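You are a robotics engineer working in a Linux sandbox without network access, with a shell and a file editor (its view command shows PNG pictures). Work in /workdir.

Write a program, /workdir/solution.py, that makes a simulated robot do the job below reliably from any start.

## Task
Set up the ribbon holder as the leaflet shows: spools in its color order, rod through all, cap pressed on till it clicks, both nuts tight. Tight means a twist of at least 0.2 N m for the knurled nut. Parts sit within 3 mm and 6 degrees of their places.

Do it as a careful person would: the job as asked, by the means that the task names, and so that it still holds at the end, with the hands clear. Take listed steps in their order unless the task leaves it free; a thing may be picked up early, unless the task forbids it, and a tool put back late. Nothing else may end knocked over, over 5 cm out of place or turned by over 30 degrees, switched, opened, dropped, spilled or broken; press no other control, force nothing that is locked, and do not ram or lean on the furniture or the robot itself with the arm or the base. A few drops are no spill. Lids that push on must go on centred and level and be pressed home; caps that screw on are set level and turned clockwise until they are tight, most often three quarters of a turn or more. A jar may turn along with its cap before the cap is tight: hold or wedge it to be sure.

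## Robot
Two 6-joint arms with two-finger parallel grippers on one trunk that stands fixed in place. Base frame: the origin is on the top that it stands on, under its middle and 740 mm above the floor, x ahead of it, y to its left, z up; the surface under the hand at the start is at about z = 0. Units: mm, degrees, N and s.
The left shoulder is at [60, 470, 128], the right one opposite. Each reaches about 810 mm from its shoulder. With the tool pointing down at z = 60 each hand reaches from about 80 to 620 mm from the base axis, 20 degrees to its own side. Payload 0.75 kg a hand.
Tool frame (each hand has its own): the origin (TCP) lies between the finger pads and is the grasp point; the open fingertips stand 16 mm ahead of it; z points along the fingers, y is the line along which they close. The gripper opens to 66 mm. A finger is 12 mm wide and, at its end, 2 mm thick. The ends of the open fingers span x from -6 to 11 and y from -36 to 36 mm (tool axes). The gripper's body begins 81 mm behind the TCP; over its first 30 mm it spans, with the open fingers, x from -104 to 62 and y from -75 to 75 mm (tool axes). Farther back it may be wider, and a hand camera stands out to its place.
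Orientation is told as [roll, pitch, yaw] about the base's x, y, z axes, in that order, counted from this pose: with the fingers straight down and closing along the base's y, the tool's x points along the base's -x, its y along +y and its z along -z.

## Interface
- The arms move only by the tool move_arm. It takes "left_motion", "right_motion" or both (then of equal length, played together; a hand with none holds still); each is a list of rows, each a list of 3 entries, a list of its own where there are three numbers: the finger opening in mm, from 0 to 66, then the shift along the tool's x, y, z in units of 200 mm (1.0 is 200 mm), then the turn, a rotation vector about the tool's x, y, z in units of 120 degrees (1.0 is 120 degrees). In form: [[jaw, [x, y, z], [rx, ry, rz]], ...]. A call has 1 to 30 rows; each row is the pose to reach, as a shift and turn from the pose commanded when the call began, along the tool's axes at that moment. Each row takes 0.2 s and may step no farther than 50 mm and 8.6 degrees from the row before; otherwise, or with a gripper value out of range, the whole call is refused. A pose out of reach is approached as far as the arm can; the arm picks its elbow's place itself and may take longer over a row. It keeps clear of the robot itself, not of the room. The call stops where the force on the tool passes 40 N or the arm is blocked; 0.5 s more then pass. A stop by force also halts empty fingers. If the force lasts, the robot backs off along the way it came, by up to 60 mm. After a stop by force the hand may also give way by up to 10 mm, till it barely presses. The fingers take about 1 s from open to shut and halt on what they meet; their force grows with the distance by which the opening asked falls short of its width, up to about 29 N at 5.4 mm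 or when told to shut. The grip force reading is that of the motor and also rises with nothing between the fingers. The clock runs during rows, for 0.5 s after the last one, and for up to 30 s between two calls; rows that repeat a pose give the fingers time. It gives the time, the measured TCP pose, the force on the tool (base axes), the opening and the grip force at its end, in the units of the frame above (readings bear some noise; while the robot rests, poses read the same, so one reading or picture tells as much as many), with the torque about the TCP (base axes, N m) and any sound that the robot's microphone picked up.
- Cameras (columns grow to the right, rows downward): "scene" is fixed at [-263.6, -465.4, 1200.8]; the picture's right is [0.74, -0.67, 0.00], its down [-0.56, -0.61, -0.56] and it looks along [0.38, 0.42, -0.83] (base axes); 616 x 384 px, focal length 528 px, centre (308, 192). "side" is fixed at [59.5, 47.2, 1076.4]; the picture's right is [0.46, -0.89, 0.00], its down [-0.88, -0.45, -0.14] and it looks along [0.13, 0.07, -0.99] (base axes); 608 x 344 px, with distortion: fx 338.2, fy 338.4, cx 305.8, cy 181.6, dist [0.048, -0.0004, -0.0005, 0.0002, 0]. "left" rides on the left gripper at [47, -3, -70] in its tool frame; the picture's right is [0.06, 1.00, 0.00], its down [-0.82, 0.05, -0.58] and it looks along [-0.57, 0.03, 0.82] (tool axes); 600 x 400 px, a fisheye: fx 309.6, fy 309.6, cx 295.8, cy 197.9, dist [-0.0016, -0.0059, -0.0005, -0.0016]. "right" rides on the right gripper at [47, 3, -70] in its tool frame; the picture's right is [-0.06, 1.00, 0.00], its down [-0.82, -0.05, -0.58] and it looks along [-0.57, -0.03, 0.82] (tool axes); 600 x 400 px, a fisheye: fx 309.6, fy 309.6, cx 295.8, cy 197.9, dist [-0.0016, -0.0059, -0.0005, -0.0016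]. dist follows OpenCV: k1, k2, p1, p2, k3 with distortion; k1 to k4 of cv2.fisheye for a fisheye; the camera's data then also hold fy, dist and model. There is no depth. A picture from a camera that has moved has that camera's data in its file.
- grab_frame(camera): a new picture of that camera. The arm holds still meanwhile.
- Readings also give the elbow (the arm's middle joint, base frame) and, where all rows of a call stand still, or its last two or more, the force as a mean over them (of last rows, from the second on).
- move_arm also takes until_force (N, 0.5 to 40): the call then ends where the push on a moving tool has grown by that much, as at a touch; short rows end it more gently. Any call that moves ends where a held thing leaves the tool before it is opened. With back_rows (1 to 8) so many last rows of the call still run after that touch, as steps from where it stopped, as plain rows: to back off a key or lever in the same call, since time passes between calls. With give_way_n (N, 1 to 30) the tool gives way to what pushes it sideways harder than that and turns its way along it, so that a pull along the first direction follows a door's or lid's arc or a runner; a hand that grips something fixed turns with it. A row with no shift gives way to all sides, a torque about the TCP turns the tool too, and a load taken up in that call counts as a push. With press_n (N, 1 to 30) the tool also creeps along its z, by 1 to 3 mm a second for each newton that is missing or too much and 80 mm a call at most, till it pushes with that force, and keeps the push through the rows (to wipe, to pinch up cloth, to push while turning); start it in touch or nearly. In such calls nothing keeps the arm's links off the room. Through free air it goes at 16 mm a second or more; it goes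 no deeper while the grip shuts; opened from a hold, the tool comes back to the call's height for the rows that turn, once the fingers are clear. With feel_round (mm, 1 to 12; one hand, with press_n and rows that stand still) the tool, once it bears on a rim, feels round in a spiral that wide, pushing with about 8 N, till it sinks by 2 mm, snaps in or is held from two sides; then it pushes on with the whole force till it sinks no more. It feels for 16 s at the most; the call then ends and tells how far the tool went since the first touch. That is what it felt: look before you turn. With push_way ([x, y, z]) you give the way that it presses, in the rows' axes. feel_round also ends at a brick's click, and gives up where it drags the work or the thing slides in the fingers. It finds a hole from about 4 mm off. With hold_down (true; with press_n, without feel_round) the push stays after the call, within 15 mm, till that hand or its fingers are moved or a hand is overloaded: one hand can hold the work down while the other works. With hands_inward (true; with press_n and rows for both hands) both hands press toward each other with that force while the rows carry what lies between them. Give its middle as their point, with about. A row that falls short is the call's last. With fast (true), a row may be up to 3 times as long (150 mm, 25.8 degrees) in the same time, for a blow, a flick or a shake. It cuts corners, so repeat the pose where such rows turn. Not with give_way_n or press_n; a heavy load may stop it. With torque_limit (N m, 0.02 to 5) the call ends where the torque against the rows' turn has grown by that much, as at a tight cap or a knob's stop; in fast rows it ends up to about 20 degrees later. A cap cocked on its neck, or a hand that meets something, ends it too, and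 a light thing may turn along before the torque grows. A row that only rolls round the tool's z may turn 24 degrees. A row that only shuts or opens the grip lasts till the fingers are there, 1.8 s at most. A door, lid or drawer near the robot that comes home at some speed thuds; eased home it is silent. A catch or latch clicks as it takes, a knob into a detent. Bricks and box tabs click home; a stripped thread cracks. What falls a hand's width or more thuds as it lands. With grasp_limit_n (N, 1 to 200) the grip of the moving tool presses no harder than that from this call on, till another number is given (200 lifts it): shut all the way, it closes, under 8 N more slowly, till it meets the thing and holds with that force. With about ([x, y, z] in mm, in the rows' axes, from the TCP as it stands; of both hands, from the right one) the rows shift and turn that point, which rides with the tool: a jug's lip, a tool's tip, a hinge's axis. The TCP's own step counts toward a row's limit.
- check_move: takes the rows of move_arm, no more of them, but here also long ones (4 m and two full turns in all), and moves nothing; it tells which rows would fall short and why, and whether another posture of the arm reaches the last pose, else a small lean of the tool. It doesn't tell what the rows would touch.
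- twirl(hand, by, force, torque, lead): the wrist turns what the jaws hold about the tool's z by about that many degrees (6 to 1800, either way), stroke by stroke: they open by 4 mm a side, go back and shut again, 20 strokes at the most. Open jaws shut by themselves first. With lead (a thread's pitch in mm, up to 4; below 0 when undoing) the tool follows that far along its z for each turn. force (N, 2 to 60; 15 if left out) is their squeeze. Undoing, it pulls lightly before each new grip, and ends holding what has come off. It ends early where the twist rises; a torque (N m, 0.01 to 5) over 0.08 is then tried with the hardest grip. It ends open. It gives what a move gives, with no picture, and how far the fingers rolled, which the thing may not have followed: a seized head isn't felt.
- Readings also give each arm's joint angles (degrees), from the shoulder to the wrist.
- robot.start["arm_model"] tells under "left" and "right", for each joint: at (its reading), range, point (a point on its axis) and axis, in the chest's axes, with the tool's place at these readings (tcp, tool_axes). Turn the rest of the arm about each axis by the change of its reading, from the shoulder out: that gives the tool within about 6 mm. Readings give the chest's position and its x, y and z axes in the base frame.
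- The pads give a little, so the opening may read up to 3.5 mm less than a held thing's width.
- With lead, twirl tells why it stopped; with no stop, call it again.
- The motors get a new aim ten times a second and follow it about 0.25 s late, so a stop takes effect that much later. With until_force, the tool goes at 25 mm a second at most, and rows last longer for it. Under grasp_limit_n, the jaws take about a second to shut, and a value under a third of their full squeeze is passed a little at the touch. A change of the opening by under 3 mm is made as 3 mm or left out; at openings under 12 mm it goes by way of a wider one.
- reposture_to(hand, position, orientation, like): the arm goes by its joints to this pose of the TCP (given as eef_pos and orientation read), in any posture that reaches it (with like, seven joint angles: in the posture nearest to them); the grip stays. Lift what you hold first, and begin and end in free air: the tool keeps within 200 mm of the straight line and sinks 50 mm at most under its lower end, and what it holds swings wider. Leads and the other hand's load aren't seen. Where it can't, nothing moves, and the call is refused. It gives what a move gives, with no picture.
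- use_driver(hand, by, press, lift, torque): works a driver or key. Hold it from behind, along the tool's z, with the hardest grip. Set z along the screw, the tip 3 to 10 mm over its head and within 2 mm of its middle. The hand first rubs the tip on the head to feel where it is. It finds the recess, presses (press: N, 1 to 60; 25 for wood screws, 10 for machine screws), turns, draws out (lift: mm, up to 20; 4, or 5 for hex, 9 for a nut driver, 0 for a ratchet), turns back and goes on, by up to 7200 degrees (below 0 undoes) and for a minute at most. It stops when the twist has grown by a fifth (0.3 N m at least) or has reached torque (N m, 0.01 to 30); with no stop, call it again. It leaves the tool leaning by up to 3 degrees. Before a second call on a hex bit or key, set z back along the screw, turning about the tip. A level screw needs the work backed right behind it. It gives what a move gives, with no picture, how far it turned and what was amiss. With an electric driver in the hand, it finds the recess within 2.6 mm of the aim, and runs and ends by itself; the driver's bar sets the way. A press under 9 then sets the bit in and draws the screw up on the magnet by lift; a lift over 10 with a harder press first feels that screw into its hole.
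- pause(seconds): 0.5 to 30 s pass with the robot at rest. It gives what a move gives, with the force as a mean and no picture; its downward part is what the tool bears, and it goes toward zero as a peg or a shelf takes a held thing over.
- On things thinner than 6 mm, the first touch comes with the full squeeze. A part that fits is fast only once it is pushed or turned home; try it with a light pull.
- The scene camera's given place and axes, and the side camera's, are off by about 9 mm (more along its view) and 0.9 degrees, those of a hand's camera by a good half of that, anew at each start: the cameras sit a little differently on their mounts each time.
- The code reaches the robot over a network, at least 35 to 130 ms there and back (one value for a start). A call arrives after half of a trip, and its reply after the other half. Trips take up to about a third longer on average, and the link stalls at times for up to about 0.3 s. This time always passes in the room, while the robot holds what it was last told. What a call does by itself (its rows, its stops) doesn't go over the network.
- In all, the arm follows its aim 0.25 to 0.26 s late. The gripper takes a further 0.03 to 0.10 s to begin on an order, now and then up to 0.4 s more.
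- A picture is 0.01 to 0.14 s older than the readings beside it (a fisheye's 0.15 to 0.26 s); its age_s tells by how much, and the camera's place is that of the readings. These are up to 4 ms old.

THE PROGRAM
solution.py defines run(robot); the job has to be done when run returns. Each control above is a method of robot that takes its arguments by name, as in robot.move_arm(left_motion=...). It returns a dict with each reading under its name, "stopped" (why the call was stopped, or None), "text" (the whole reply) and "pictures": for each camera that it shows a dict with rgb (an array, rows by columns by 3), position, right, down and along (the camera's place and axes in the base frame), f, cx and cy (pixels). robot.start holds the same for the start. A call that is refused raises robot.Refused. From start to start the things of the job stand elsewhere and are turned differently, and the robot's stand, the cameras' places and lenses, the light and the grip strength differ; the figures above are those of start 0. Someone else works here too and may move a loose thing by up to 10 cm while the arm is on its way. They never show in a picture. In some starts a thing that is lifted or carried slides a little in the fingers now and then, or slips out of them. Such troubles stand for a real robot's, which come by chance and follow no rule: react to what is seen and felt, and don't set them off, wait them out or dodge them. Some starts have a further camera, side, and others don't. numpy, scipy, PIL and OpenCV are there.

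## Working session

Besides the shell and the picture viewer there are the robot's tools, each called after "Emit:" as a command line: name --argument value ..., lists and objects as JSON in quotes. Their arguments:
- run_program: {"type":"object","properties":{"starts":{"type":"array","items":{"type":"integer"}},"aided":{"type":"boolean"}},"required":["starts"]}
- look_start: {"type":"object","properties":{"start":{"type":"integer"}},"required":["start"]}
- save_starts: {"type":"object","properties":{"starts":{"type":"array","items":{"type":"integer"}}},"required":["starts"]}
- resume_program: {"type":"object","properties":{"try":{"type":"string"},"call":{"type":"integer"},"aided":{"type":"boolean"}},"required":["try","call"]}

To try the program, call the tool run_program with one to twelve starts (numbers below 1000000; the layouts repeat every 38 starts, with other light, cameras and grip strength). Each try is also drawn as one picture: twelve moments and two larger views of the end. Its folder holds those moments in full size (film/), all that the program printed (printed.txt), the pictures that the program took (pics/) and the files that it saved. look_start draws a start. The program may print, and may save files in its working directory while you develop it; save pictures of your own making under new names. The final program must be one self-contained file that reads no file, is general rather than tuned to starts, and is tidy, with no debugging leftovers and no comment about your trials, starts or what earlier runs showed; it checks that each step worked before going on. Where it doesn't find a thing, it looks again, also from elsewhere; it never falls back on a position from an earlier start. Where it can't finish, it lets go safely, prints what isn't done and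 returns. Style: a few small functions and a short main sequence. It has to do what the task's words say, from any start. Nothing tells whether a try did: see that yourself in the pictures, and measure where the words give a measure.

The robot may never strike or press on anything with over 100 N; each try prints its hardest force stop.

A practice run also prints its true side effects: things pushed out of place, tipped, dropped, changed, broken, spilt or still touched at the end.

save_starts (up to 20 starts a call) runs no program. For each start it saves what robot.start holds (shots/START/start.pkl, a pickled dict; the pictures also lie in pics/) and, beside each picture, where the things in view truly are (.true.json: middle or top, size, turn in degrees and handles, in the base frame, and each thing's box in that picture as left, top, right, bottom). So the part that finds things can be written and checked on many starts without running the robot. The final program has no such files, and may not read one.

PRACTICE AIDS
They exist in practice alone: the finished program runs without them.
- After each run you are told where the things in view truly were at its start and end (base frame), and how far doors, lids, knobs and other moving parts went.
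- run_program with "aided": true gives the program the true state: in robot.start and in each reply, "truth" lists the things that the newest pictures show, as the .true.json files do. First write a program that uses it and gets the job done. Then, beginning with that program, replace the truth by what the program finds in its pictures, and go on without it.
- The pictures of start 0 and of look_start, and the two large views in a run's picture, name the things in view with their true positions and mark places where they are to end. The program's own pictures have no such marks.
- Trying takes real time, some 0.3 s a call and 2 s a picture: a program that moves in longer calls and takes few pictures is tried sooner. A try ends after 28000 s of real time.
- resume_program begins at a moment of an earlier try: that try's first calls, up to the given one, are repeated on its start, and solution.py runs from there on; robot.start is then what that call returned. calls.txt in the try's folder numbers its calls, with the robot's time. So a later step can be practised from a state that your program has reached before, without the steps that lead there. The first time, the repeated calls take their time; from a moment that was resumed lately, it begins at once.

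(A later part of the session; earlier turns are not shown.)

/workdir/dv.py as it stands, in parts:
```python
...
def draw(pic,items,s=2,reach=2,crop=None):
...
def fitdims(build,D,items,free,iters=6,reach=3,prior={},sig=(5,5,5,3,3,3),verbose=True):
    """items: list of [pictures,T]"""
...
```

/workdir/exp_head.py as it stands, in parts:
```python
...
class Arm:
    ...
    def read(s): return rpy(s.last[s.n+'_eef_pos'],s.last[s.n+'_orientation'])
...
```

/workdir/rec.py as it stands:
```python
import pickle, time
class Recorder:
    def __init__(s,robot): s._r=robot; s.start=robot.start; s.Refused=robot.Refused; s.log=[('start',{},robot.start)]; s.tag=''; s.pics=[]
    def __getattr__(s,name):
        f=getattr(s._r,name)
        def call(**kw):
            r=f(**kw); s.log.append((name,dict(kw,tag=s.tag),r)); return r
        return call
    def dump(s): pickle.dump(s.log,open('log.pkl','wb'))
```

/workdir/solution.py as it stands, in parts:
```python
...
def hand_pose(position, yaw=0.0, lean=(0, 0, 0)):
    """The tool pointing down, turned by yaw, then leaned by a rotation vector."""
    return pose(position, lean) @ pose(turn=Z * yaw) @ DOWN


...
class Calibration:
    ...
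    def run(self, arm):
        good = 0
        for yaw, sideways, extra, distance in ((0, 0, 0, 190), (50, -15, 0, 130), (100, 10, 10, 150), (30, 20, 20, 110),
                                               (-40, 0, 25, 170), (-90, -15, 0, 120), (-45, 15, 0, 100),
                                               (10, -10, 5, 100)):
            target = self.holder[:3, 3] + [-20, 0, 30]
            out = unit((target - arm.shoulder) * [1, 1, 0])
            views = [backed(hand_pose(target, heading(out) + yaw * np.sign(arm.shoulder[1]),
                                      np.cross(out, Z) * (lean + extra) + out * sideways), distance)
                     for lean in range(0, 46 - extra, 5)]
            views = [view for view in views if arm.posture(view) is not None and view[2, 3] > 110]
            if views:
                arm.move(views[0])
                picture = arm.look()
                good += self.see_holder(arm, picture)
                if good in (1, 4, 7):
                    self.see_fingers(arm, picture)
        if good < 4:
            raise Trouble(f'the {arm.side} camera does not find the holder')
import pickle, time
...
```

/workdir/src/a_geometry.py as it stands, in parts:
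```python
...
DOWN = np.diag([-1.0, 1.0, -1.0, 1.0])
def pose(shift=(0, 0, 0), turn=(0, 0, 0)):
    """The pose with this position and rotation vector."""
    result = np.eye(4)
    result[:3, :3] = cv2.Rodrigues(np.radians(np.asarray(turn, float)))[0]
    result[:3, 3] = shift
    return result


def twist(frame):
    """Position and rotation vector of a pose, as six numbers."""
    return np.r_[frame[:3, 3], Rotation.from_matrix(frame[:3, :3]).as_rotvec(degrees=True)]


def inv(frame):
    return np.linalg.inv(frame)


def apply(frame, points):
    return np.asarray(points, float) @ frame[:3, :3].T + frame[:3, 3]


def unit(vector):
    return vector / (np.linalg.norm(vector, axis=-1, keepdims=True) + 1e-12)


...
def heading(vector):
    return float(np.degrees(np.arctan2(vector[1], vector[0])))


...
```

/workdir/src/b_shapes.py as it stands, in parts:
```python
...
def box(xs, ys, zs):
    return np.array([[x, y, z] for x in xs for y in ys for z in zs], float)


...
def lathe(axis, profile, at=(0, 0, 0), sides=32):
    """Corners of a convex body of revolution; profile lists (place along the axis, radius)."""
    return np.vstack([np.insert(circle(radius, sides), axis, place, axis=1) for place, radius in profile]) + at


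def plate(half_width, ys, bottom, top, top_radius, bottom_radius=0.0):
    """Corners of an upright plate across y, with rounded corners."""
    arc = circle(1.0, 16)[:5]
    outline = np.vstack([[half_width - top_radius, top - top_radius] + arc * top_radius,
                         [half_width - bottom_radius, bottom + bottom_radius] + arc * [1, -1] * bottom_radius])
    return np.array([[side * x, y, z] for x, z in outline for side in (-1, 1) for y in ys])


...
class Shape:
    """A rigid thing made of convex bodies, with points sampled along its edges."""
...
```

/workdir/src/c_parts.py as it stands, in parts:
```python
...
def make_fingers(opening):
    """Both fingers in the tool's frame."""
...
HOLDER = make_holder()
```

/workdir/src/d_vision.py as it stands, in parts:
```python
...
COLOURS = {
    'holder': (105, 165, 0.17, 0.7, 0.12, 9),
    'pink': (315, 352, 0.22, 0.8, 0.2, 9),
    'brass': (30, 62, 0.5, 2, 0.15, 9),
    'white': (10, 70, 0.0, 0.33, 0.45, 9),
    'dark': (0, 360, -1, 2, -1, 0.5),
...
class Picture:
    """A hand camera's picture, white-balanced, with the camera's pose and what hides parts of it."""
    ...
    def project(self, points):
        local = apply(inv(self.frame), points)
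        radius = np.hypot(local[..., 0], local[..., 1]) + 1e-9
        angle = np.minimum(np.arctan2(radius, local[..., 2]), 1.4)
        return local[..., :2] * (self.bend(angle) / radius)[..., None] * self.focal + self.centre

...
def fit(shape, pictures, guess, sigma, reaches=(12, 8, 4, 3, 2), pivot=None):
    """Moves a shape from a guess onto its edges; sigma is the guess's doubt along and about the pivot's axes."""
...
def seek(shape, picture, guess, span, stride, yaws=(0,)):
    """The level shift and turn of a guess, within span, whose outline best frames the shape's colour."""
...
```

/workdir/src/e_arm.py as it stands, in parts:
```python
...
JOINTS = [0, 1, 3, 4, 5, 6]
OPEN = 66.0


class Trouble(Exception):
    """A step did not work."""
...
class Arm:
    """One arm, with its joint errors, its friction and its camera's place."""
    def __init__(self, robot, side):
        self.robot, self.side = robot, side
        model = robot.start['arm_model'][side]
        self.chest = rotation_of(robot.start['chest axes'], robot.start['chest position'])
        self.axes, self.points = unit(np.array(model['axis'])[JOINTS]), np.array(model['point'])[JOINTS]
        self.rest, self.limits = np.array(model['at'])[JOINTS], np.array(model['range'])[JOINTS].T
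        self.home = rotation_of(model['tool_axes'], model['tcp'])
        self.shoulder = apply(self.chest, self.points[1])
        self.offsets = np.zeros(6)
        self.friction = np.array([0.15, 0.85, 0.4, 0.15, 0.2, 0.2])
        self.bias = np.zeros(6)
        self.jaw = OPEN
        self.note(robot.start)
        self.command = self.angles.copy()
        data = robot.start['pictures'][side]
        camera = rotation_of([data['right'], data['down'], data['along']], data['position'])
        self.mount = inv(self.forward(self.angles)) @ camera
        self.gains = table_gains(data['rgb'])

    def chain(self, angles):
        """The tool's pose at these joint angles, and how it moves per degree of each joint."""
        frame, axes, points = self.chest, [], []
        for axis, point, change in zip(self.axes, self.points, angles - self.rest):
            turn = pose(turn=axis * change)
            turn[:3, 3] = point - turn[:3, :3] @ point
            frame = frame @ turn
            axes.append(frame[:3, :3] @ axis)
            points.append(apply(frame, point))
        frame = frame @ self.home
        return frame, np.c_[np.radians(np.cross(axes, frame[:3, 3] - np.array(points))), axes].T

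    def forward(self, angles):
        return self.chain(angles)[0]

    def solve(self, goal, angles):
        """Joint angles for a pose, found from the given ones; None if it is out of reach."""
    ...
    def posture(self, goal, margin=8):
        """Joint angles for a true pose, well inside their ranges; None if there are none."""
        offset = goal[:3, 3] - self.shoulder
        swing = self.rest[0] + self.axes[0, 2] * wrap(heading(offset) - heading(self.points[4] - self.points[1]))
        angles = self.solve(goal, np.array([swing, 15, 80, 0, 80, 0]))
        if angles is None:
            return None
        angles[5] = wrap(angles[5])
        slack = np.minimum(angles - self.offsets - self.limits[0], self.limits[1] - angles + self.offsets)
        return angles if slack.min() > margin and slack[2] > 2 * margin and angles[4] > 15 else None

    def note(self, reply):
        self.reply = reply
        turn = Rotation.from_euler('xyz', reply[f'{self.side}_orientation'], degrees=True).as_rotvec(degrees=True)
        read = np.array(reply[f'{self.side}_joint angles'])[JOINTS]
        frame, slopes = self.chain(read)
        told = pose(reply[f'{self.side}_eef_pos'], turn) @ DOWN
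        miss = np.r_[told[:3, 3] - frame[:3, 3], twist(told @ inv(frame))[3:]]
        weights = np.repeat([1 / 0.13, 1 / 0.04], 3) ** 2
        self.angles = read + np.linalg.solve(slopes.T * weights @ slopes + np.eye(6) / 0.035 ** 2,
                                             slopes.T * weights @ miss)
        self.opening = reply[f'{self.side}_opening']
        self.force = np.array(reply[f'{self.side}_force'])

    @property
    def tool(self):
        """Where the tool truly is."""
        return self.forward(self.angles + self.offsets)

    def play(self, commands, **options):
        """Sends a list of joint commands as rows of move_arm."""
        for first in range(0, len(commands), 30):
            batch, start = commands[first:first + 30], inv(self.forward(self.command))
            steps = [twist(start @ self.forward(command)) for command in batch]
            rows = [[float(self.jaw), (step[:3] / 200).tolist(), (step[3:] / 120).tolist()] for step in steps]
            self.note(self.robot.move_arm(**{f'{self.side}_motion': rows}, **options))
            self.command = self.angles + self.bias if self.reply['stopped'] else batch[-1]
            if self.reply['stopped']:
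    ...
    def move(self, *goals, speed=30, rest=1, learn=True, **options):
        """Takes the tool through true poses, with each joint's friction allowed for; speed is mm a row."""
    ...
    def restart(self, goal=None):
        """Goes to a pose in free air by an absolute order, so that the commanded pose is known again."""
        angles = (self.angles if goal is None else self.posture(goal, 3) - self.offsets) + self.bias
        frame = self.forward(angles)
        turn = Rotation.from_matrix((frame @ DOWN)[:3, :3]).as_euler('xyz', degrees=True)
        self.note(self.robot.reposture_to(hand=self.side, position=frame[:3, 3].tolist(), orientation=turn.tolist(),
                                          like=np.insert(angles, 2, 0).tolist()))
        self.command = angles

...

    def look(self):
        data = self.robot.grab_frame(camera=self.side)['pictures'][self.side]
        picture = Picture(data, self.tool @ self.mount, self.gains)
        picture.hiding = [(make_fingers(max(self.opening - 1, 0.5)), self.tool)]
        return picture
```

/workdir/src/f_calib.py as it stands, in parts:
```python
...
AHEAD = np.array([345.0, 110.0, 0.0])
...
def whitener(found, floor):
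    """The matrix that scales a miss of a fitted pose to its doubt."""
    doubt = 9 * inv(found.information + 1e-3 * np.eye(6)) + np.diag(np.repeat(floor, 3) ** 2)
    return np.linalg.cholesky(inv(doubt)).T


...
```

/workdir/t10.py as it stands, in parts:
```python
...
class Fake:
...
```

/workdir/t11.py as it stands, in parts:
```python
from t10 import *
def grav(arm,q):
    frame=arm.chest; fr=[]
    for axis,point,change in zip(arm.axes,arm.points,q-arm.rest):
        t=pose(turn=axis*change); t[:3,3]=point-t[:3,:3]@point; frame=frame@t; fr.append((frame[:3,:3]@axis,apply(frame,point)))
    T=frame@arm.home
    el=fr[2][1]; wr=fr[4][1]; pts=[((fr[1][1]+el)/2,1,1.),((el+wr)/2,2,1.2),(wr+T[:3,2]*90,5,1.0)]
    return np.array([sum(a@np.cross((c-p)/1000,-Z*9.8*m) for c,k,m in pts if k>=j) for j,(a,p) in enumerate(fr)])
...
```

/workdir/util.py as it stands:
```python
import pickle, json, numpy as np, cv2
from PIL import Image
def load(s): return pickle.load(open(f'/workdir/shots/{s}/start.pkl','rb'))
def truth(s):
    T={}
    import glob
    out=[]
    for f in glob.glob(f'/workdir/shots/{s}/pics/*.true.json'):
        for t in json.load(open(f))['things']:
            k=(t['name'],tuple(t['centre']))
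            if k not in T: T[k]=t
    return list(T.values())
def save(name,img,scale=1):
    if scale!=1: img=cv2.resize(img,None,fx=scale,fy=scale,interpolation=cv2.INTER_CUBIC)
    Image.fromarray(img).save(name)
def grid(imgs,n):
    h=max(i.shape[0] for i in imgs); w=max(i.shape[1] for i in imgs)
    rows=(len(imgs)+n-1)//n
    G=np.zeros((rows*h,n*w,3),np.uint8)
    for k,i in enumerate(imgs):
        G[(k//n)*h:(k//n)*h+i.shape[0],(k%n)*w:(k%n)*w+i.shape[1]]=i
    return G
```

```bash
cd /workdir && cat > t12.py <<'E'
from t10 import *
O=pickle.load(open('runs/007_start0/pics.pkl','rb')); a=Arm(Fake(load(0)),'right'); m0=a.mount
off=np.array([0.12,-1.19,.68,1.89,-2.87,-1.68]); M=pose([1.05,-2.57,7.18],[-.36,.09,-.05])@m0; H=pose((350.64,112.29,0),(0,0,.57))
for o in O:
    T=a.forward(o['angles']+off); p=Picture(o['data'],T@M,o['gains']); p.hiding=[(make_fingers(65),T)]
    f=fit(HOLDER,[p],H,(6,6,6,2,2,2),(20,12,12,8,4,3,2))
    o['seen']=inv(p.frame)@f.frame; o['scale']=whitener(f,(.3,.1))
    print(o['k'],o['angles'].round(1),(o['command']-o['angles']),round(f.share,2),twist(inv(H)@f.frame).round(1))
pickle.dump(O,open('v/o.pkl','wb'))
E
python3 t12.py
```

```text
0 [65.  33.7 49.2 -0.  78.8  0.1] [ 0.08  0.12 -1.98  0.16  0.89 -0.33] 0.91 [ 0.3  0.7  2.6  0.  -0.   0.1]
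1 [65.1 33.8 49.1 -0.  78.8  0.1] [ 0.04  0.06 -1.87  0.17  0.87 -0.35] 0.91 [-0.2 -0.   2.3 -0.  -0.   0.1]
2 [65.1 33.8 49.  -0.  78.8  0.1] [ 0.01  0.04 -1.79  0.17  0.88 -0.32] 0.9 [-0.2  0.   2.5  0.  -0.   0.1]
0 [ 73.4  52.5  23.9 -16.6  91.3  56.4] [ 0.27 -0.17 -1.16 -0.46  0.35  0.11] 0.88 [ 2.8  0.2  2.9 -0.1 -0.4 -0. ]
1 [ 73.5  53.5  22.2 -16.8  92.4  56.3] [ 0.16 -1.15  0.59 -0.22 -0.68  0.22] 0.88 [ 2.7  0.6  2.9 -0.1 -0.4  0.4]
2 [ 73.5  53.5  22.1 -16.8  92.4  56.3] [ 0.15 -1.16  0.67 -0.25 -0.68  0.22] 0.88 [ 2.5  0.6  3.  -0.2 -0.4  0.3]
0 [59.  52.6 22.4 11.2 93.4 96.1] [-0.36 -3.11 -0.2   0.4  -0.17 -0.12] 0.9 [ 0.3  2.1  4.4  0.  -0.3  0.2]
1 [58.9 52.5 22.4 11.2 93.4 96.1] [-0.32 -3.05 -0.22  0.39 -0.18 -0.11] 0.91 [ 0.8  1.8  4.4  0.  -0.4  0.3]
2 [58.9 52.5 22.4 11.2 93.4 96.1] [-0.31 -2.99 -0.19  0.39 -0.19 -0.11] 0.92 [ 0.8  1.8  4.2 -0.  -0.4  0.3]
0 [54.  44.1 47.4 24.1 74.  15.4] [-0.26 -2.82 -0.09  0.36 -0.1  -0.31] 0.94 [-0.   1.2  4.7  0.3 -0.2  0. ]
1 [54.  44.1 47.5 24.1 74.  15.4] [-0.24 -2.77 -0.15  0.32 -0.08 -0.29] 0.92 [ 0.2  1.1  4.7  0.2 -0.2 -0.1]
2 [54.  44.  47.6 24.1 74.  15.4] [-0.23 -2.69 -0.24  0.32 -0.07 -0.29] 0.93 [ 0.2  1.   4.6  0.2 -0.2 -0. ]
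0 [ 65.   26.6  63.9  -0.4  64.7 -40.1] [ 0.2  -2.97  0.74  0.02 -0.81 -0.27] 0.88 [-1.2 -0.8  1.7  0.  -0.1  0.2]
1 [ 65.   26.4  64.2  -0.4  64.4 -40.1] [ 0.18 -2.77  0.41  0.04 -0.52 -0.26] 0.87 [-0.8 -0.5  1.7  0.2  0.   0.1]
2 [ 65.   26.4  64.3  -0.4  64.4 -40.1] [ 0.16 -2.73  0.35  0.04 -0.5  -0.27] 0.88 [-0.8 -0.4  1.5  0.1  0.1  0.1]
0 [ 73.3  51.4  27.  -16.9  88.5 -83.1] [ 0.16  0.16 -2.18 -0.05  0.82 -0.53] 0.9 [ 1.5  0.1  1.6 -0.3  0.1  0.5]
1 [ 73.3  51.4  26.8 -16.9  88.6 -83.2] [ 0.16  0.09 -2.   -0.06  0.75 -0.46] 0.9 [ 1.3 -0.2  2.  -0.2  0.2  0.4]
2 [ 73.3  51.5  26.7 -16.9  88.6 -83.2] [ 0.15  0.03 -1.88 -0.05  0.73 -0.46] 0.9 [ 1.3 -0.3  1.9 -0.2  0.2  0.4]
0 [ 57.2  52.7  29.2  16.7  85.4 -52.4] [-0.26 -2.74 -0.51  0.46 -0.    0.29] 0.87 [-0.5  1.6  4.7  0.4  0.   0.1]
1 [ 57.2  52.5  29.5  16.7  85.3 -52.4] [-0.22 -2.58 -0.81  0.45  0.11  0.28] 0.87 [-0.4  1.4  4.6  0.3 -0.1  0.1]
2 [ 57.1  52.5  29.5  16.8  85.3 -52.4] [-0.17 -2.55 -0.81  0.34  0.1   0.26] 0.88 [-0.5  1.6  4.7  0.4  0.   0.1]
0 [ 70.2  52.   28.2 -11.   85.4  14.8] [ 0.13 -3.54  1.46 -0.3  -0.83  0.23] 0.9 [ 1.8  0.3  2.6  0.1 -0.2  0.3]
1 [ 70.2  52.   28.3 -11.   85.4  14.8] [ 0.12 -3.5   1.39 -0.3  -0.82  0.22] 0.9 [ 1.6  0.4  2.5  0.1 -0.2  0.3]
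2 [ 70.2  51.9  28.4 -11.   85.4  14.8] [ 0.1  -3.41  1.29 -0.3  -0.8   0.25] 0.89 [ 1.6  0.4  2.6  0.1 -0.2  0.4]
0 [ 69.4  43.5  44.  -11.4  78.   16.1] [-0.09 -3.31  0.83 -0.32 -0.54  0.41] 0.89 [ 1.4 -1.5  2.3  0.1 -0.3  0.1]
1 [ 69.4  43.5  44.1 -11.4  77.9  16.1] [-0.07 -3.28  0.73 -0.33 -0.49  0.42] 0.89 [ 1.  -0.6  2.5 -0.  -0.1  0.2]
2 [ 69.3  43.4  44.2 -11.4  77.9  16.1] [-0.04 -3.19  0.63 -0.33 -0.46  0.43] 0.88 [ 1.  -0.5  2.5 -0.  -0.1  0.2]
0 [ 56.2  45.2  43.8  17.2  78.9 -54.6] [-0.13 -3.02  0.35  0.27 -0.25 -0.09] 0.88 [-1.   1.1  4.7  0.5 -0.   0.1]
1 [ 56.2  45.1  43.9  17.2  78.9 -54.6] [-0.12 -2.94  0.26  0.27 -0.23 -0.08] 0.89 [-0.6  0.7  4.6  0.4 -0.1 -0. ]
2 [ 56.2  45.1  44.   17.2  78.9 -54.7] [-0.09 -2.88  0.19  0.26 -0.22 -0.05] 0.88 [-0.5  0.7  4.4  0.4 -0.1 -0. ]
0 [ 72.9  42.3  43.3 -17.4  81.4 -80.6] [ 0.07 -2.37 -0.8  -0.08  0.14 -0.47] 0.91 [ 0.5 -1.2  1.4 -0.1  0.2  0.3]
1 [ 72.9  42.2  43.3 -17.5  81.4 -80.6] [ 0.05 -2.33 -0.84  0.01  0.14 -0.47] 0.89 [ 0.2 -1.   1.4 -0.1  0.2  0.3]
2 [ 72.9  42.1  43.4 -17.5  81.4 -80.6] [ 0.03 -2.24 -0.94  0.01  0.15 -0.44] 0.92 [ 0.  -1.   1.3 -0.1  0.2  0.3]
0 [ 64.2  22.1  70.6   0.1  61.9 -39.9] [-0.17 -2.67  0.22  0.19 -0.25  0.24] 0.87 [-1.2 -0.8  1.5  0.2  0.2 -0.1]
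1 [ 64.2  22.1  70.6   0.1  61.9 -39.8] [-0.16 -2.65  0.21  0.19 -0.24  0.14] 0.86 [-0.9 -0.4  1.5  0.2  0.   0.1]
2 [ 64.1  22.   70.7   0.1  61.9 -39.8] [-0.1  -2.57  0.14  0.18 -0.23  0.12] 0.88 [-0.8 -0.6  1.5  0.2 -0.   0.1]
0 [52.9 38.4 55.4 24.7 71.3 13.4] [-0.18 -0.46 -0.73  0.25  0.02  0.2 ] 0.94 [-0.4  1.   4.8  0.2 -0.1 -0.1]
1 [52.9 38.4 55.3 24.7 71.3 13.4] [-0.17 -0.48 -0.65  0.27  0.02  0.21] 0.93 [ 0.2  0.9  4.7  0.2 -0.2 -0.1]
2 [52.9 38.4 55.2 24.7 71.3 13.4] [-0.16 -0.5  -0.57  0.24  0.01  0.21] 0.91 [-0.   0.9  4.6  0.2 -0.2 -0.1]
0 [57.7 41.  39.6 11.5 85.4 93.9] [ 0.11 -0.46 -0.6  -0.06 -0.13  0.25] 0.9 [ 0.3  0.2  3.5  0.1 -0.3  0.2]
1 [57.8 41.  39.5 11.4 85.4 93.9] [ 0.07 -0.48 -0.51  0.01 -0.12  0.23] 0.91 [ 0.3  0.3  3.5  0.1 -0.3  0.2]
2 [57.8 41.  39.4 11.4 85.5 93.9] [ 0.05 -0.52 -0.4   0.01 -0.19  0.21] 0.92 [ 0.1  0.   3.5  0.  -0.3  0.2]
0 [ 72.9  43.3  40.8 -16.7  83.5  58.5] [ 0.26 -0.7   0.71 -0.45 -0.56  0.01] 0.89 [ 2.  -1.   2.3 -0.2 -0.4  0.2]
1 [ 72.9  43.3  40.9 -16.7  83.4  58.5] [ 0.24 -0.7   0.6  -0.43 -0.49  0.03] 0.9 [ 1.6 -0.8  2.5 -0.2 -0.3  0.1]
2 [ 72.9  43.4  40.9 -16.7  83.4  58.4] [ 0.26 -0.77  0.57 -0.46 -0.48  0.13] 0.9 [ 1.7 -0.9  2.3 -0.3 -0.3  0.1]
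0 [64.3 39.1 35.1 -0.3 90.9  0.2] [-0.29 -2.83 -0.93  0.47  0.15 -0.31] 0.87 [-0.7  1.2  3.2  0.1 -0.1  0.3]
1 [64.3 38.9 35.1 -0.3 90.9  0.2] [-0.28 -2.65 -0.94  0.47  0.16 -0.3 ] 0.89 [-0.3  0.9  2.9  0.2 -0.1  0.3]
2 [64.3 38.9 35.  -0.3 90.9  0.2] [-0.26 -2.6  -0.83  0.47  0.14 -0.29] 0.88 [-0.3  1.1  3.  -0.  -0.   0.3]
```

```bash
cd /workdir && cat > t13.py <<'E'
from t10 import *
src=open('t11.py').read(); exec(src[src.index('def grav'):src.index('for run')])
O=pickle.load(open('v/o.pkl','rb')); arm=Arm(Fake(load(0)),'right'); m0=arm.mount
for k in (0,2):
  V=[o for o in O if o['k']==k]; G=[grav(arm,o['angles']) for o in V]
  for flex,lash in ((0,0),(1,0),(0,1),(1,1)):
    def res(x,raw=False):
        H=pose(AHEAD+x[:3],x[3:6]); M=pose(x[12:15],x[15:18])@m0; r=[]
        for o,g in zip(V,G):
            e=twist(inv(M@o['seen'])@inv(arm.forward(o['angles']+x[6:12]+flex*x[18:24]*g+lash*x[24:30]*np.tanh(g/.05)))@H); r.append(e if raw else o['scale']@e)
        if raw: return np.array(r)
        return np.r_[np.concatenate(r),x/np.r_[100,100,5,1,1,20,[1.5]*3,[3]*3,[5]*3,[.5]*3,[.5]*12]]
    s=least_squares(res,np.zeros(30)); print(k,flex,lash,'cost',round(s.cost,1),s.x[:6],s.x[6:12],s.x[12:18],s.x[18:24]*flex,s.x[24:]*lash); print('   rms',np.sqrt((res(s.x,True)**2).mean(0)))
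E
python3 t13.py
```

```text
0 0 0 cost 21.8 [12.02  1.84  2.72 -0.32 -0.68  0.5 ] [ 0.02  0.24 -1.06  1.17 -2.51 -1.59] [ 1.09 -2.69  2.61 -0.32  0.36 -0.04] [0. 0. 0. 0. 0. 0.] [0. 0. 0. 0. 0. 0.]
   rms [0.26 0.41 0.21 0.14 0.11 0.15]
0 1 0 cost 18.9 [11.87  1.69  1.47 -0.34 -0.62  0.41] [ 0.02  0.58  0.68  1.17 -2.55 -1.5 ] [ 1.22 -2.72  3.46 -0.35  0.32 -0.04] [ 0.   -0.03 -0.33  0.2  -0.1   0.  ] [0. 0. 0. 0. 0. 0.]
   rms [0.27 0.37 0.18 0.12 0.1  0.13]
0 0 1 cost 20.7 [11.83  1.77  0.62 -0.4  -0.59  0.5 ] [ 0.02  0.19 -0.84  1.19 -2.45 -1.58] [ 1.09 -2.82  4.04 -0.35  0.36 -0.04] [ 0. -0. -0.  0.  0. -0.] [-0.    0.02 -0.09  0.08 -0.07  0.01]
   rms [0.27 0.39 0.22 0.13 0.09 0.14]
0 1 1 cost 18.4 [11.88  1.87  1.06 -0.32 -0.6   0.4 ] [ 0.02  0.51  0.64  1.18 -2.51 -1.49] [ 1.19 -2.8   3.87 -0.37  0.33 -0.04] [ 0.   -0.04 -0.32 -0.01 -0.08  0.  ] [ 0.    0.06  0.07  0.07 -0.07  0.01]
   rms [0.28 0.36 0.18 0.12 0.1  0.12]
2 0 0 cost 8.7 [11.51  2.02  1.87 -0.29 -0.5   0.35] [ 0.02  0.11 -0.9   1.25 -2.54 -1.41] [ 1.24 -2.98  3.92 -0.41  0.28 -0.04] [0. 0. 0. 0. 0. 0.] [0. 0. 0. 0. 0. 0.]
   rms [0.15 0.23 0.14 0.08 0.11 0.07]
2 1 0 cost 7.9 [11.45  1.9   1.32 -0.3  -0.48  0.31] [ 0.02  0.23  0.16  1.25 -2.58 -1.37] [ 1.31 -2.99  4.32 -0.42  0.26 -0.04] [ 0.   -0.01 -0.2   0.1   0.03  0.  ] [0. 0. 0. 0. 0. 0.]
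   rms [0.14 0.23 0.14 0.08 0.12 0.06]
2 0 1 cost 8.5 [11.42  1.98  0.95 -0.32 -0.46  0.35] [ 0.02  0.09 -0.76  1.26 -2.47 -1.41] [ 1.25 -3.04  4.53 -0.42  0.28 -0.04] [-0.  0.  0. -0. -0. -0.] [ 0.    0.01 -0.08  0.03 -0.08  0.01]
   rms [0.15 0.23 0.14 0.08 0.11 0.07]
2 1 1 cost 7.8 [11.45  1.98  1.15 -0.29 -0.47  0.3 ] [ 0.02  0.21  0.15  1.25 -2.52 -1.36] [ 1.3  -3.03  4.49 -0.43  0.27 -0.04] [ 0.   -0.02 -0.2   0.    0.04  0.  ] [ 0.    0.02  0.02  0.03 -0.08  0.01]
   rms [0.15 0.22 0.14 0.08 0.12 0.06]
```

```bash
cd /workdir && python3 - <<'E'
s=open('src/e_arm.py').read()
s=s.replace('''        self.shoulder = apply(self.chest, self.points[1])
''','''        self.base = pose(-HOLDER_NEAR)
''')
s=s.replace("frame, axes, points = self.chest, [], []","frame, axes, points = self.base @ self.chest, [], []")
s=s.replace("told = pose(reply[f'{self.side}_eef_pos'], turn) @ DOWN","told = self.base @ pose(reply[f'{self.side}_eef_pos'], turn) @ DOWN")
s=s.replace("        offset = goal[:3, 3] - self.shoulder\n","        offset = apply(inv(self.base @ self.chest), goal[:3, 3]) - self.points[1]\n")
s=s.replace("        frame = self.forward(angles)\n        turn = Rotation","        frame = inv(self.base) @ self.forward(angles)\n        turn = Rotation")
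s=s.replace('''    @property
    def tool(self):''','''    @property
    def shoulder(self):
        return apply(self.base @ self.chest, self.points[1])

    @property
    def tool(self):''')
s=s.replace('''    def look(self):
''','''    def settle(self, seconds=0.6):
        self.note(self.robot.pause(seconds=seconds))

    def look(self):
        self.settle()
''')
s=s.replace("OPEN = 66.0\n","OPEN = 66.0\nHOLDER_NEAR = np.array([345.0, 110.0, 0.0])\n")
open('src/e_arm.py','w').write(s)
E
cat > src/f_calib.py <<'E'


# ---------------------------------------------------------------- calibration on the holder

ORIGIN = np.eye(4)
# the tool's yaw, its lean sideways and towards the shoulder, and its distance from the holder
CALIBRATION_VIEWS = ((0, 0, 0, 190), (50, -15, 0, 130), (100, 10, 10, 150), (30, 20, 20, 110),
                     (-40, 0, 25, 170), (-90, -15, 0, 120), (-45, 15, 0, 100), (10, -10, 5, 100))
# doubts about the base's pose, the joint readings and the camera's mount
CALIBRATION_DOUBT = np.r_[100, 100, 5, 0.7, 0.7, 20, [1.5] * 3, [3] * 3, [5] * 3, [0.5] * 3]


def hand_pose(position, yaw=0.0, lean=(0, 0, 0)):
    """The tool pointing down, turned by yaw, then leaned by a rotation vector."""
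    return pose(position, lean) @ pose(turn=Z * yaw) @ DOWN


def backed(frame, distance):
    return frame @ pose(-Z * distance)


class Calibration:
    """Finds where an arm stands in the holder's frame, its joints' errors and its camera's mount."""

    def __init__(self, arm):
        self.arm, self.base, self.mount = arm, arm.base, arm.mount
        self.state, self.sightings = np.zeros(18), []

    def adopt(self, state):
        self.arm.base = pose(state[:3], state[3:6]) @ self.base
        self.arm.offsets = state[6:12].copy()
        self.arm.mount = pose(state[12:15], state[15:]) @ self.mount

    def misses(self, state):
        self.adopt(state)
        arm, result = self.arm, [state / CALIBRATION_DOUBT]
        for angles, seen, scale in self.sightings:
            tool = ORIGIN if angles is None else arm.forward(angles + arm.offsets)
            result.append(scale @ twist(inv(tool @ arm.mount @ seen)))
        return np.concatenate(result)

    def add(self, angles, picture, found, floor):
        """Takes in a sighting of the holder, or of the fingers if there are no joint angles."""
        doubt = 9 * inv(found.information + 1e-3 * np.eye(6)) + np.diag(np.repeat(floor, 3) ** 2)
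        self.sightings.append((angles, inv(picture.frame) @ found.frame, np.linalg.cholesky(inv(doubt)).T))
        for _ in range(3):
            miss = self.misses(self.state)
            slopes = np.array([self.misses(self.state + step) - miss for step in 0.01 * np.eye(18)]) * 100
            weight = np.r_[np.ones(18), 1 / np.hypot(1, miss[18:] / 3)]
            self.state -= np.linalg.solve(slopes * weight @ slopes.T, slopes * weight @ miss)
        self.adopt(self.state)

    def see_holder(self, angles, picture):
        picture.move_to(self.arm.forward(angles + self.arm.offsets), self.arm.mount)
        found = fit(HOLDER, [picture], ORIGIN, (6, 6, 6, 2, 2, 2), (20, 12, 8, 4, 3, 2))
        for span, turn in ((24, 8), (90, 24)):
            if found.share < 0.75:
                guess = seek(HOLDER, picture, ORIGIN, span, span / 12, np.arange(-turn, turn + 1, 4))
                other = fit(HOLDER, [picture], guess, (15, 15, 15, 4, 4, 4), (20, 12, 12, 8, 4, 4, 3, 2))
                found = max(found, other, key=lambda each: each.count)
        log(self.arm.side, 'holder', round(found.share, 2), found.count, twist(found.frame).round(1))
        if found.share > 0.6 and found.count > 100:
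            self.add(angles, picture, found, (0.2, 0.08))

    def see_fingers(self, picture):
        picture = Picture(picture.data, self.arm.mount, self.arm.gains)
        found = fit(make_fingers(self.arm.opening), [picture], ORIGIN, (5, 5, 5, 1, 1, 2), (30, 20, 12, 8, 4, 3, 2))
        log(self.arm.side, 'fingers', round(found.share, 2), found.count, twist(found.frame).round(1))
        if found.share > 0.5:
            self.add(None, picture, found, (0.3, 0.4))

    def run(self):
        arm, views = self.arm, []
        target = np.array([-20, np.sign(arm.shoulder[1]) * 25, 30])
        for yaw, sideways, least, distance in CALIBRATION_VIEWS:
            out = unit((target - arm.shoulder) * [1, 1, 0])
            yaw = heading(out) + yaw * np.sign(arm.shoulder[1])
            tools = [backed(hand_pose(target, yaw, np.cross(out, Z) * lean + out * sideways), distance)
                     for lean in range(least, 46, 5)]
            tools = [tool for tool in tools if arm.posture(tool, 12) is not None and tool[2, 3] > 105]
            if tools:
                arm.move(tools[0])
                picture = arm.look()
                views.append((arm.angles, picture))
                self.see_holder(*views[-1])
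        self.sightings = []
        for angles, picture in views:
            self.see_holder(angles, picture) if False else None
        if len(self.sightings) < 4:
            raise Trouble(f'the {arm.side} camera does not find the holder')
E
python3 - <<'E'
s=open('/workdir/src/f_calib.py').read()
# sightings are stored by view so that a later fit replaces an earlier one
s=s.replace("self.state, self.sightings = np.zeros(18), []","self.state, self.sightings = np.zeros(18), {}")
s=s.replace("for angles, seen, scale in self.sightings:","for angles, seen, scale in self.sightings.values():")
s=s.replace("self.sightings.append((angles, inv(picture.frame) @ found.frame, np.linalg.cholesky(inv(doubt)).T))","self.sightings[picture] = angles, inv(picture.frame) @ found.frame, np.linalg.cholesky(inv(doubt)).T")
s=s.replace('''        self.sightings = []
        for angles, picture in views:
            self.see_holder(angles, picture) if False else None
        if len(self.sightings) < 4:
            raise Trouble(f'the {arm.side} camera does not find the holder')
''','''        for angles, picture in views[:3]:
            self.see_fingers(picture)
            self.see_holder(angles, picture)
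        if sum(picture in self.sightings for _, picture in views) < 4:
            raise Trouble(f'the {arm.side} camera does not find the holder')
        log(self.state, 'rms', np.sqrt((self.misses(self.state)[18:] ** 2).mean()))
''')
s=s.replace("picture.move_to(self.arm.forward(angles + self.arm.offsets), self.arm.mount)","self.arm.pose_picture(picture, angles)")
open('/workdir/src/f_calib.py','w').write(s)
s=open('/workdir/src/e_arm.py').read()
s=s[:s.index("        picture = Picture(data, self.tool @ self.mount, self.gains)")]+'''        return self.pose_picture(Picture(data, None, self.gains), self.angles)

    def pose_picture(self, picture, angles):
        tool = self.forward(angles + self.offsets)
        picture.frame, picture.hiding = tool @ self.mount, [(make_fingers(max(self.opening - 1, 0.5)), tool)]
        return picture
'''
open('/workdir/src/e_arm.py','w').write(s)
E
cat >> rec.py <<'E'
_LOG=[None]
def log(*a):
    if _LOG[0] is None: _LOG[0]=open('notes.txt','w',buffering=1); np.set_printoptions(suppress=True,linewidth=200,precision=2)
    print(*a,file=_LOG[0])
E
echo "log=print" >> dv.py
cat > t14.py <<'E'
from dv import *
ims=[]
for r in ('006_start2',):
    D=pickle.load(open(f'runs/{r}/pics.pkl','rb'))
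    for i,p in enumerate(D['pics']):
        print(i,p['cam'],p['tag'] if isinstance(p['tag'],str) else p['tag'][1]['name'])
        if p['tag']!='survey': ims.append(p['data']['rgb'])
save('v/a.png',grid(ims,4),.75)
E
python3 t14.py
```

```text
0 left survey
1 left survey
2 left survey
3 left survey
4 left survey
5 left survey
6 left leaflet
7 right survey
8 right survey
9 right survey
10 right survey
11 right survey
12 right leaflet
13 right small ribbon spool
14 right small ribbon spool
15 right small ribbon spool
16 right spool rod
17 right spool rod
18 right spool rod
19 left spool divider
20 left spool divider
21 left spool divider
22 left guide bar
23 left guide bar
24 left guide bar
25 left rod cap
26 left rod cap
27 left rod cap
28 left knurled nut
29 left knurled nut
30 left knurled nut
31 left stud
32 left stud
```

View /workdir/v/a.png

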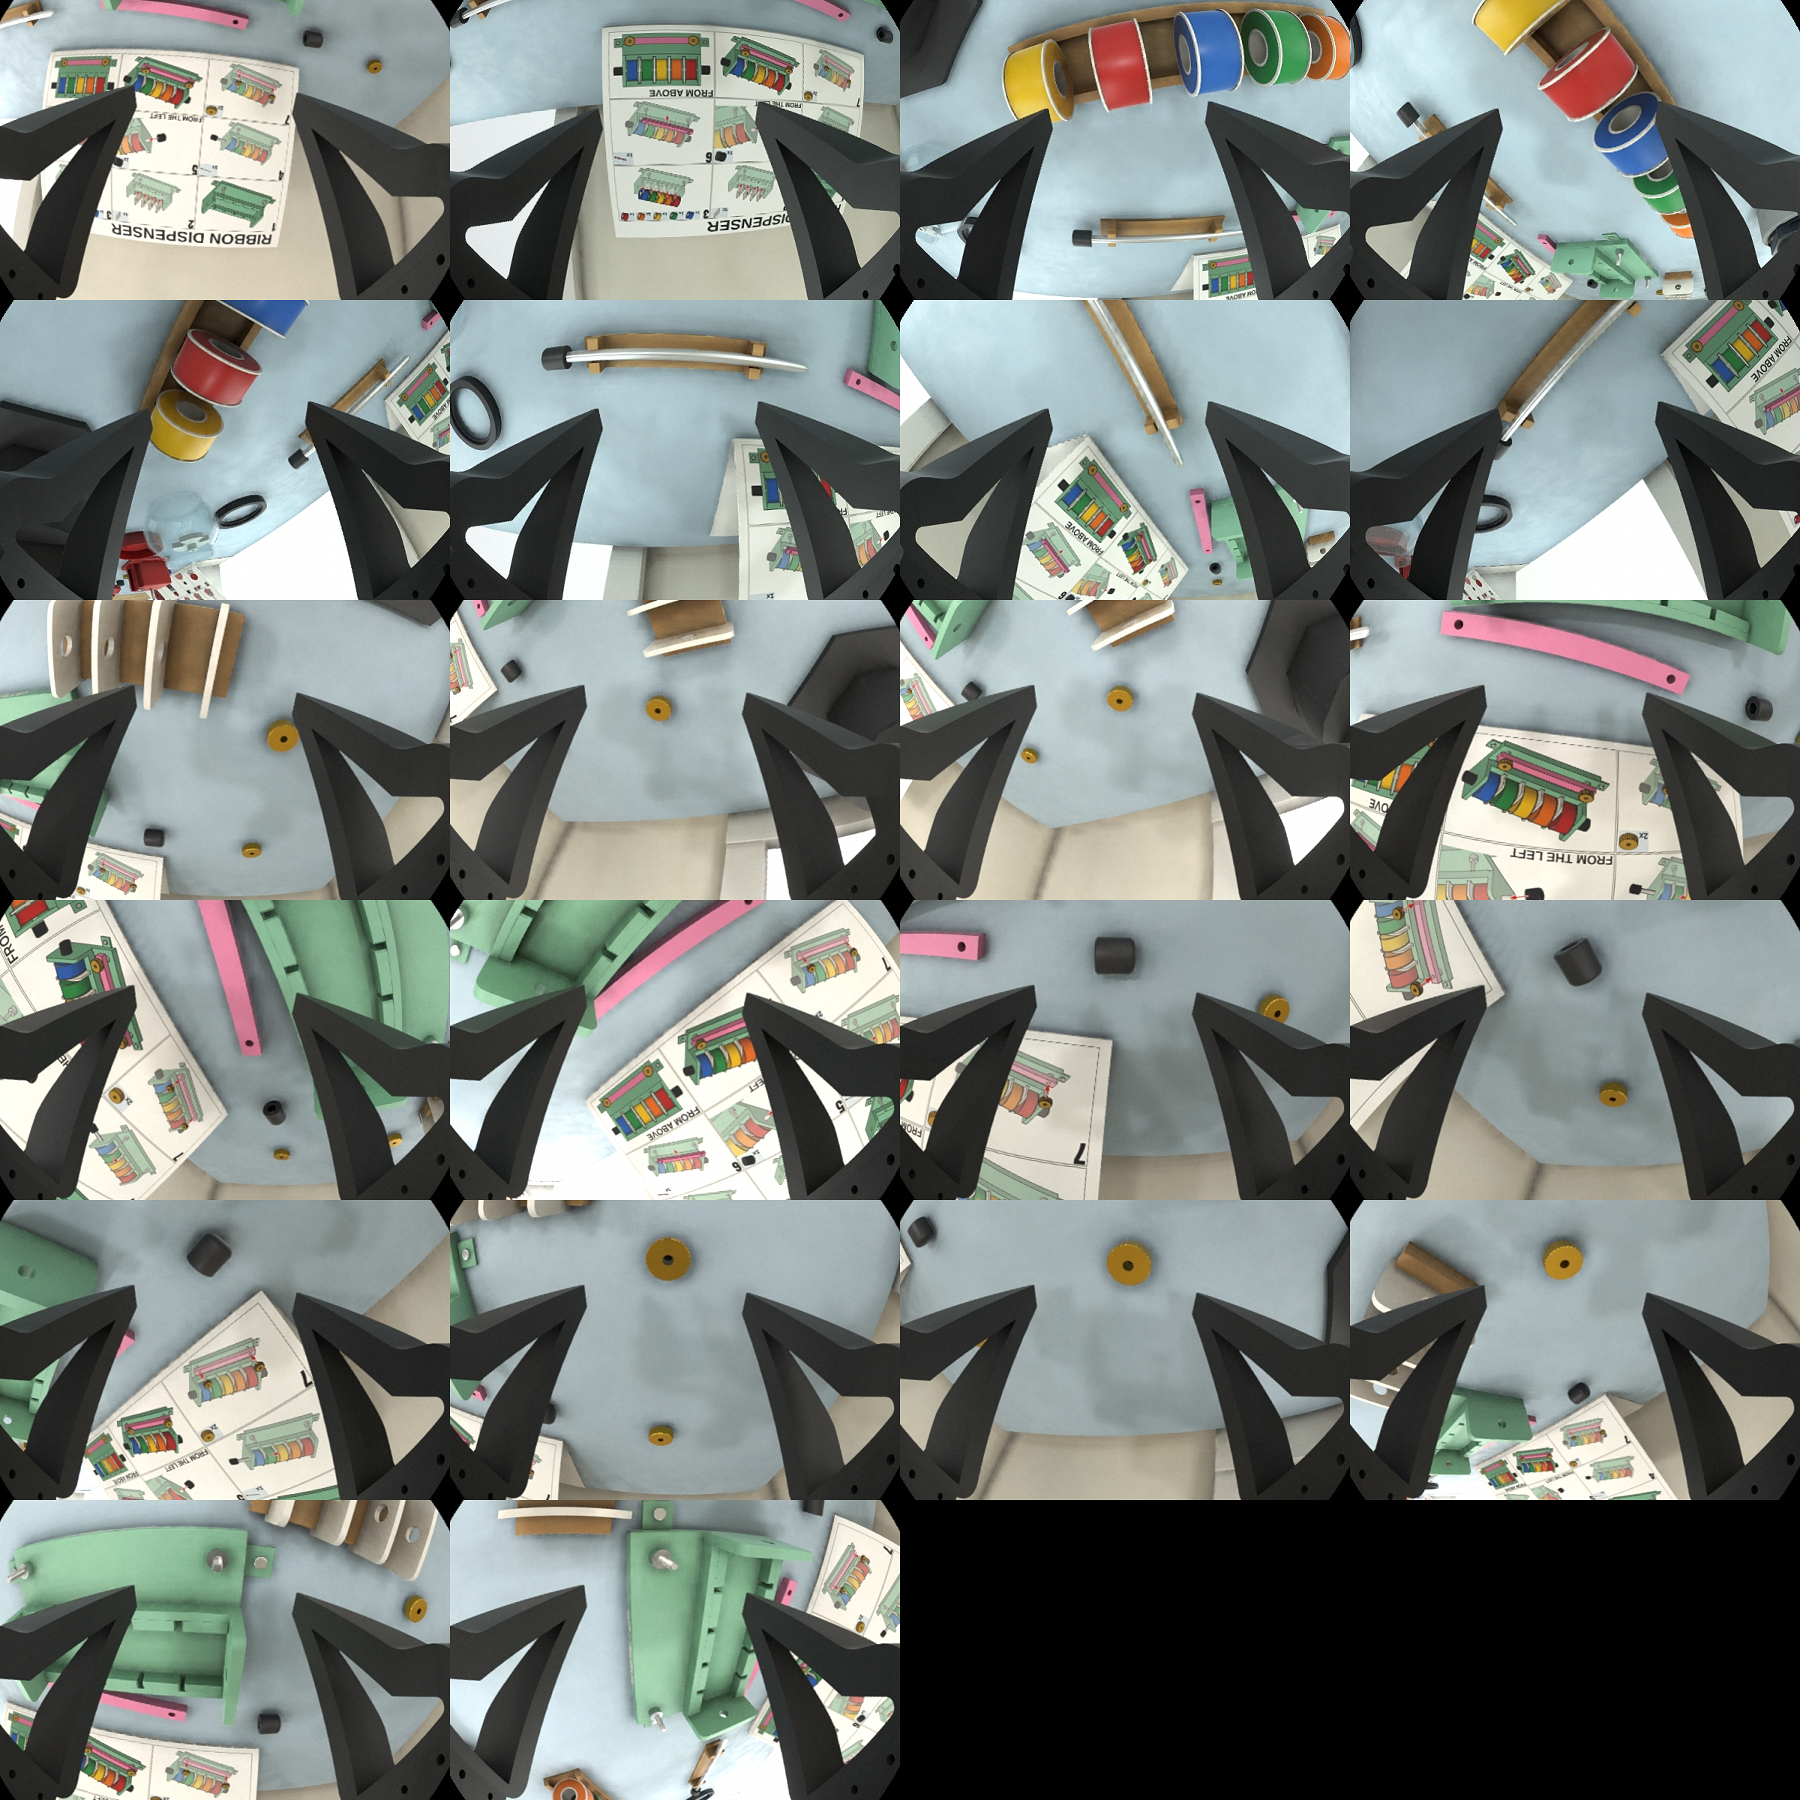

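```bash
cd /workdir && cat > t15.py <<'E'
from dv import *
np.set_printoptions(suppress=True,linewidth=200,precision=2)
COLOURS['steel']=(0,360,-1,.2,.4,9)
DD=[pickle.load(open(f'runs/{r}/pics.pkl','rb')) for r in ('006_start2','006_start0')]
def pic(p):
    q=Picture(p['data'],p['frame'],p['gains']); q.hiding=[(make_fingers(65),p['tool'])]; return q
def near(D,name):
    ps=[p for p in D['pics'] if not isinstance(p['tag'],str) and p['tag'][1]['name']==name]
    return ([pic(p) for p in ps],ps[0]['tag'][1]) if ps else (None,None)
def divider(D): return Shape('white',[plate(D['w'],(-D['t'],D['t']),D['bot'],D['top'],D['r'],D['r2'])],[(1,s,(0,s*D['t'],0),D['h']) for s in (-1,1)],step=1.5)
def spool(D,c='red'): return Shape(c,[lathe(1,[(-D['w'],D['r']),(D['w'],D['r'])],sides=48)],[(1,s,(0,s*D['w'],0),D['h']) for s in (-1,1)])
def cap(D): return Shape('dark',[lathe(1,[(0,D['r']-D['c0']),(D['c0'],D['r']),(D['l']-D['c'],D['r']),(D['l'],D['r']-D['c'])])],[(1,-1,(0,0,0),D['h'])],step=1)
def nut(D): return Shape('brass',[lathe(2,[(-D['t'],D['r']),(D['t'],D['r'])])],[(2,s,(0,0,s*D['t']),D['h']) for s in (-1,1)],step=1)
def bar(D): return Shape('pink',[box((-D['w'],D['w']),(-D['l'],D['l']),(-D['t'],D['t']))],[(2,s,(0,e*D['y'],s*D['t']),D['h']) for s in (-1,1) for e in (-1,1)])
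if __name__=='__main__':
  ims=[]
  for name,build,dims,free,org,dy in (('spool divider',divider,dict(w=34.5,t=2,bot=-29,top=15,r=6,r2=3,h=6),'w t top r h',(0,0,7),90),
      ('small ribbon spool',spool,dict(w=14,r=28,h=10),'w r h',(0,0,0),0),
      ('rod cap',cap,dict(r=11,l=24,c=1.5,c0=.5,h=5),'r l c h',(0,-12,0),180),
      ('knurled nut',nut,dict(t=6.5,r=13.5,h=3),'t r h',(0,0,0),0),
      ('guide bar',bar,dict(w=9,l=97,t=5.5,y=82,h=3.6),'w l t y h',(0,0,0),90)):
    items=[]
    for D in DD:
        ps,t=near(D,name)
        if not ps: continue
        T=pose(t['centre'],Z*(t['yaw']+dy))@pose(org)
        S=build(dims); T=seek(S,ps[0],T,14,2); f=fit(S,ps,T,(5,5,5,3,3,5),(12,8,4,3,2)); print(name,t['centre'],t['yaw'],twist(f.frame@inv(pose(org))),f.share); items.append([ps,f.frame])
    dims=fitdims(build,dims,items[:1],free.split()); fitdims(build,dims,items,free.split())
    for p in items[0][0]:
        c=p.project(items[0][1][:3,3]); x=int(np.clip(c[0]-100,0,400)); y=int(np.clip(c[1]-60,0,280))
        ims.append(draw(p,[(build(dims),items[0][1])],3,crop=(x,y,x+200,y+120)))
  save('v/a.png',grid(ims,3))
E
python3 t15.py
```

```text
spool divider [223.0, 330.0, 27.0] -98.0 [214.35 329.12  31.46   1.51  -0.74  -8.31] 0.2893081761006289
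spool divider [158.0, 368.0, 27.0] -61.0 [165.23 371.29  27.95  -0.2   -0.05  28.55] 0.5102040816326531
{'w': 34.83, 't': 1.98, 'bot': -29, 'top': 11.81, 'r': 5.71, 'r2': 3, 'h': 6.0} share 0.294 rms 0.388 last step 0.735
{'w': 35.09, 't': 2.0, 'bot': -29, 'top': 11.65, 'r': 5.35, 'r2': 3, 'h': 6.0} share 0.414 rms 0.329 last step 0.35
small ribbon spool [162.0, -263.0, 33.0] -171.0 [ 157.23 -263.33   28.45    0.86   -3.55 -171.61] 0.3487394957983193
small ribbon spool [168.0, -135.0, 33.0] -160.0 [ 178.29 -135.99   25.13    1.49   -1.99 -160.14] 0.31981981981981983
{'w': 13.38, 'r': 27.0, 'h': 13.01} share 0.477 rms 0.489 last step 0.276
{'w': 13.37, 'r': 26.98, 'h': 13.84} share 0.501 rms 0.478 last step 0.01
rod cap [447.0, 261.0, 11.0] -171.0 [440.63 260.83   9.3    0.83  -0.63   4.11] 0.5651041666666666
rod cap [309.0, 354.0, 11.0] -156.0 [312.64 357.24  10.92   2.44   0.36  19.4 ] 0.48517520215633425
{'r': 11.61, 'l': 22.79, 'c': 0.1, 'c0': 0.5, 'h': 5.0} share 0.692 rms 0.481 last step 0.127
{'r': 11.7, 'l': 22.9, 'c': 0.08, 'c0': 0.5, 'h': 5.0} share 0.644 rms 0.474 last step 0.011
knurled nut [288.0, 389.0, 7.0] -45.0 [279.95 388.5    3.59   0.1    1.37 -48.21] 0.7108433734939759
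knurled nut [468.0, 377.0, 7.0] 56.0 [470.02 382.66   6.43   0.09   0.16  57.01] 0.6797752808988764
{'t': 4.47, 'r': 13.21, 'h': 3.15} share 0.84 rms 0.344 last step 0.008
{'t': 4.43, 'r': 13.17, 'h': 3.16} share 0.883 rms 0.347 last step 0.001
guide bar [420.0, 71.0, 6.0] 78.0 [413.85  70.92   3.67   0.29   0.56 167.82] 0.7681159420289855
guide bar [436.0, 134.0, 6.0] -96.0 [443.53 140.     1.57   0.89  -0.39  -5.81] 0.8931475029036005
{'w': 8.69, 'l': 96.5, 't': 5.79, 'y': 81.69, 'h': 3.64} share 0.854 rms 0.274 last step 0.005
{'w': 8.81, 'l': 96.58, 't': 5.75, 'y': 81.78, 'h': 3.65} share 0.869 rms 0.301 last step 0.025
```

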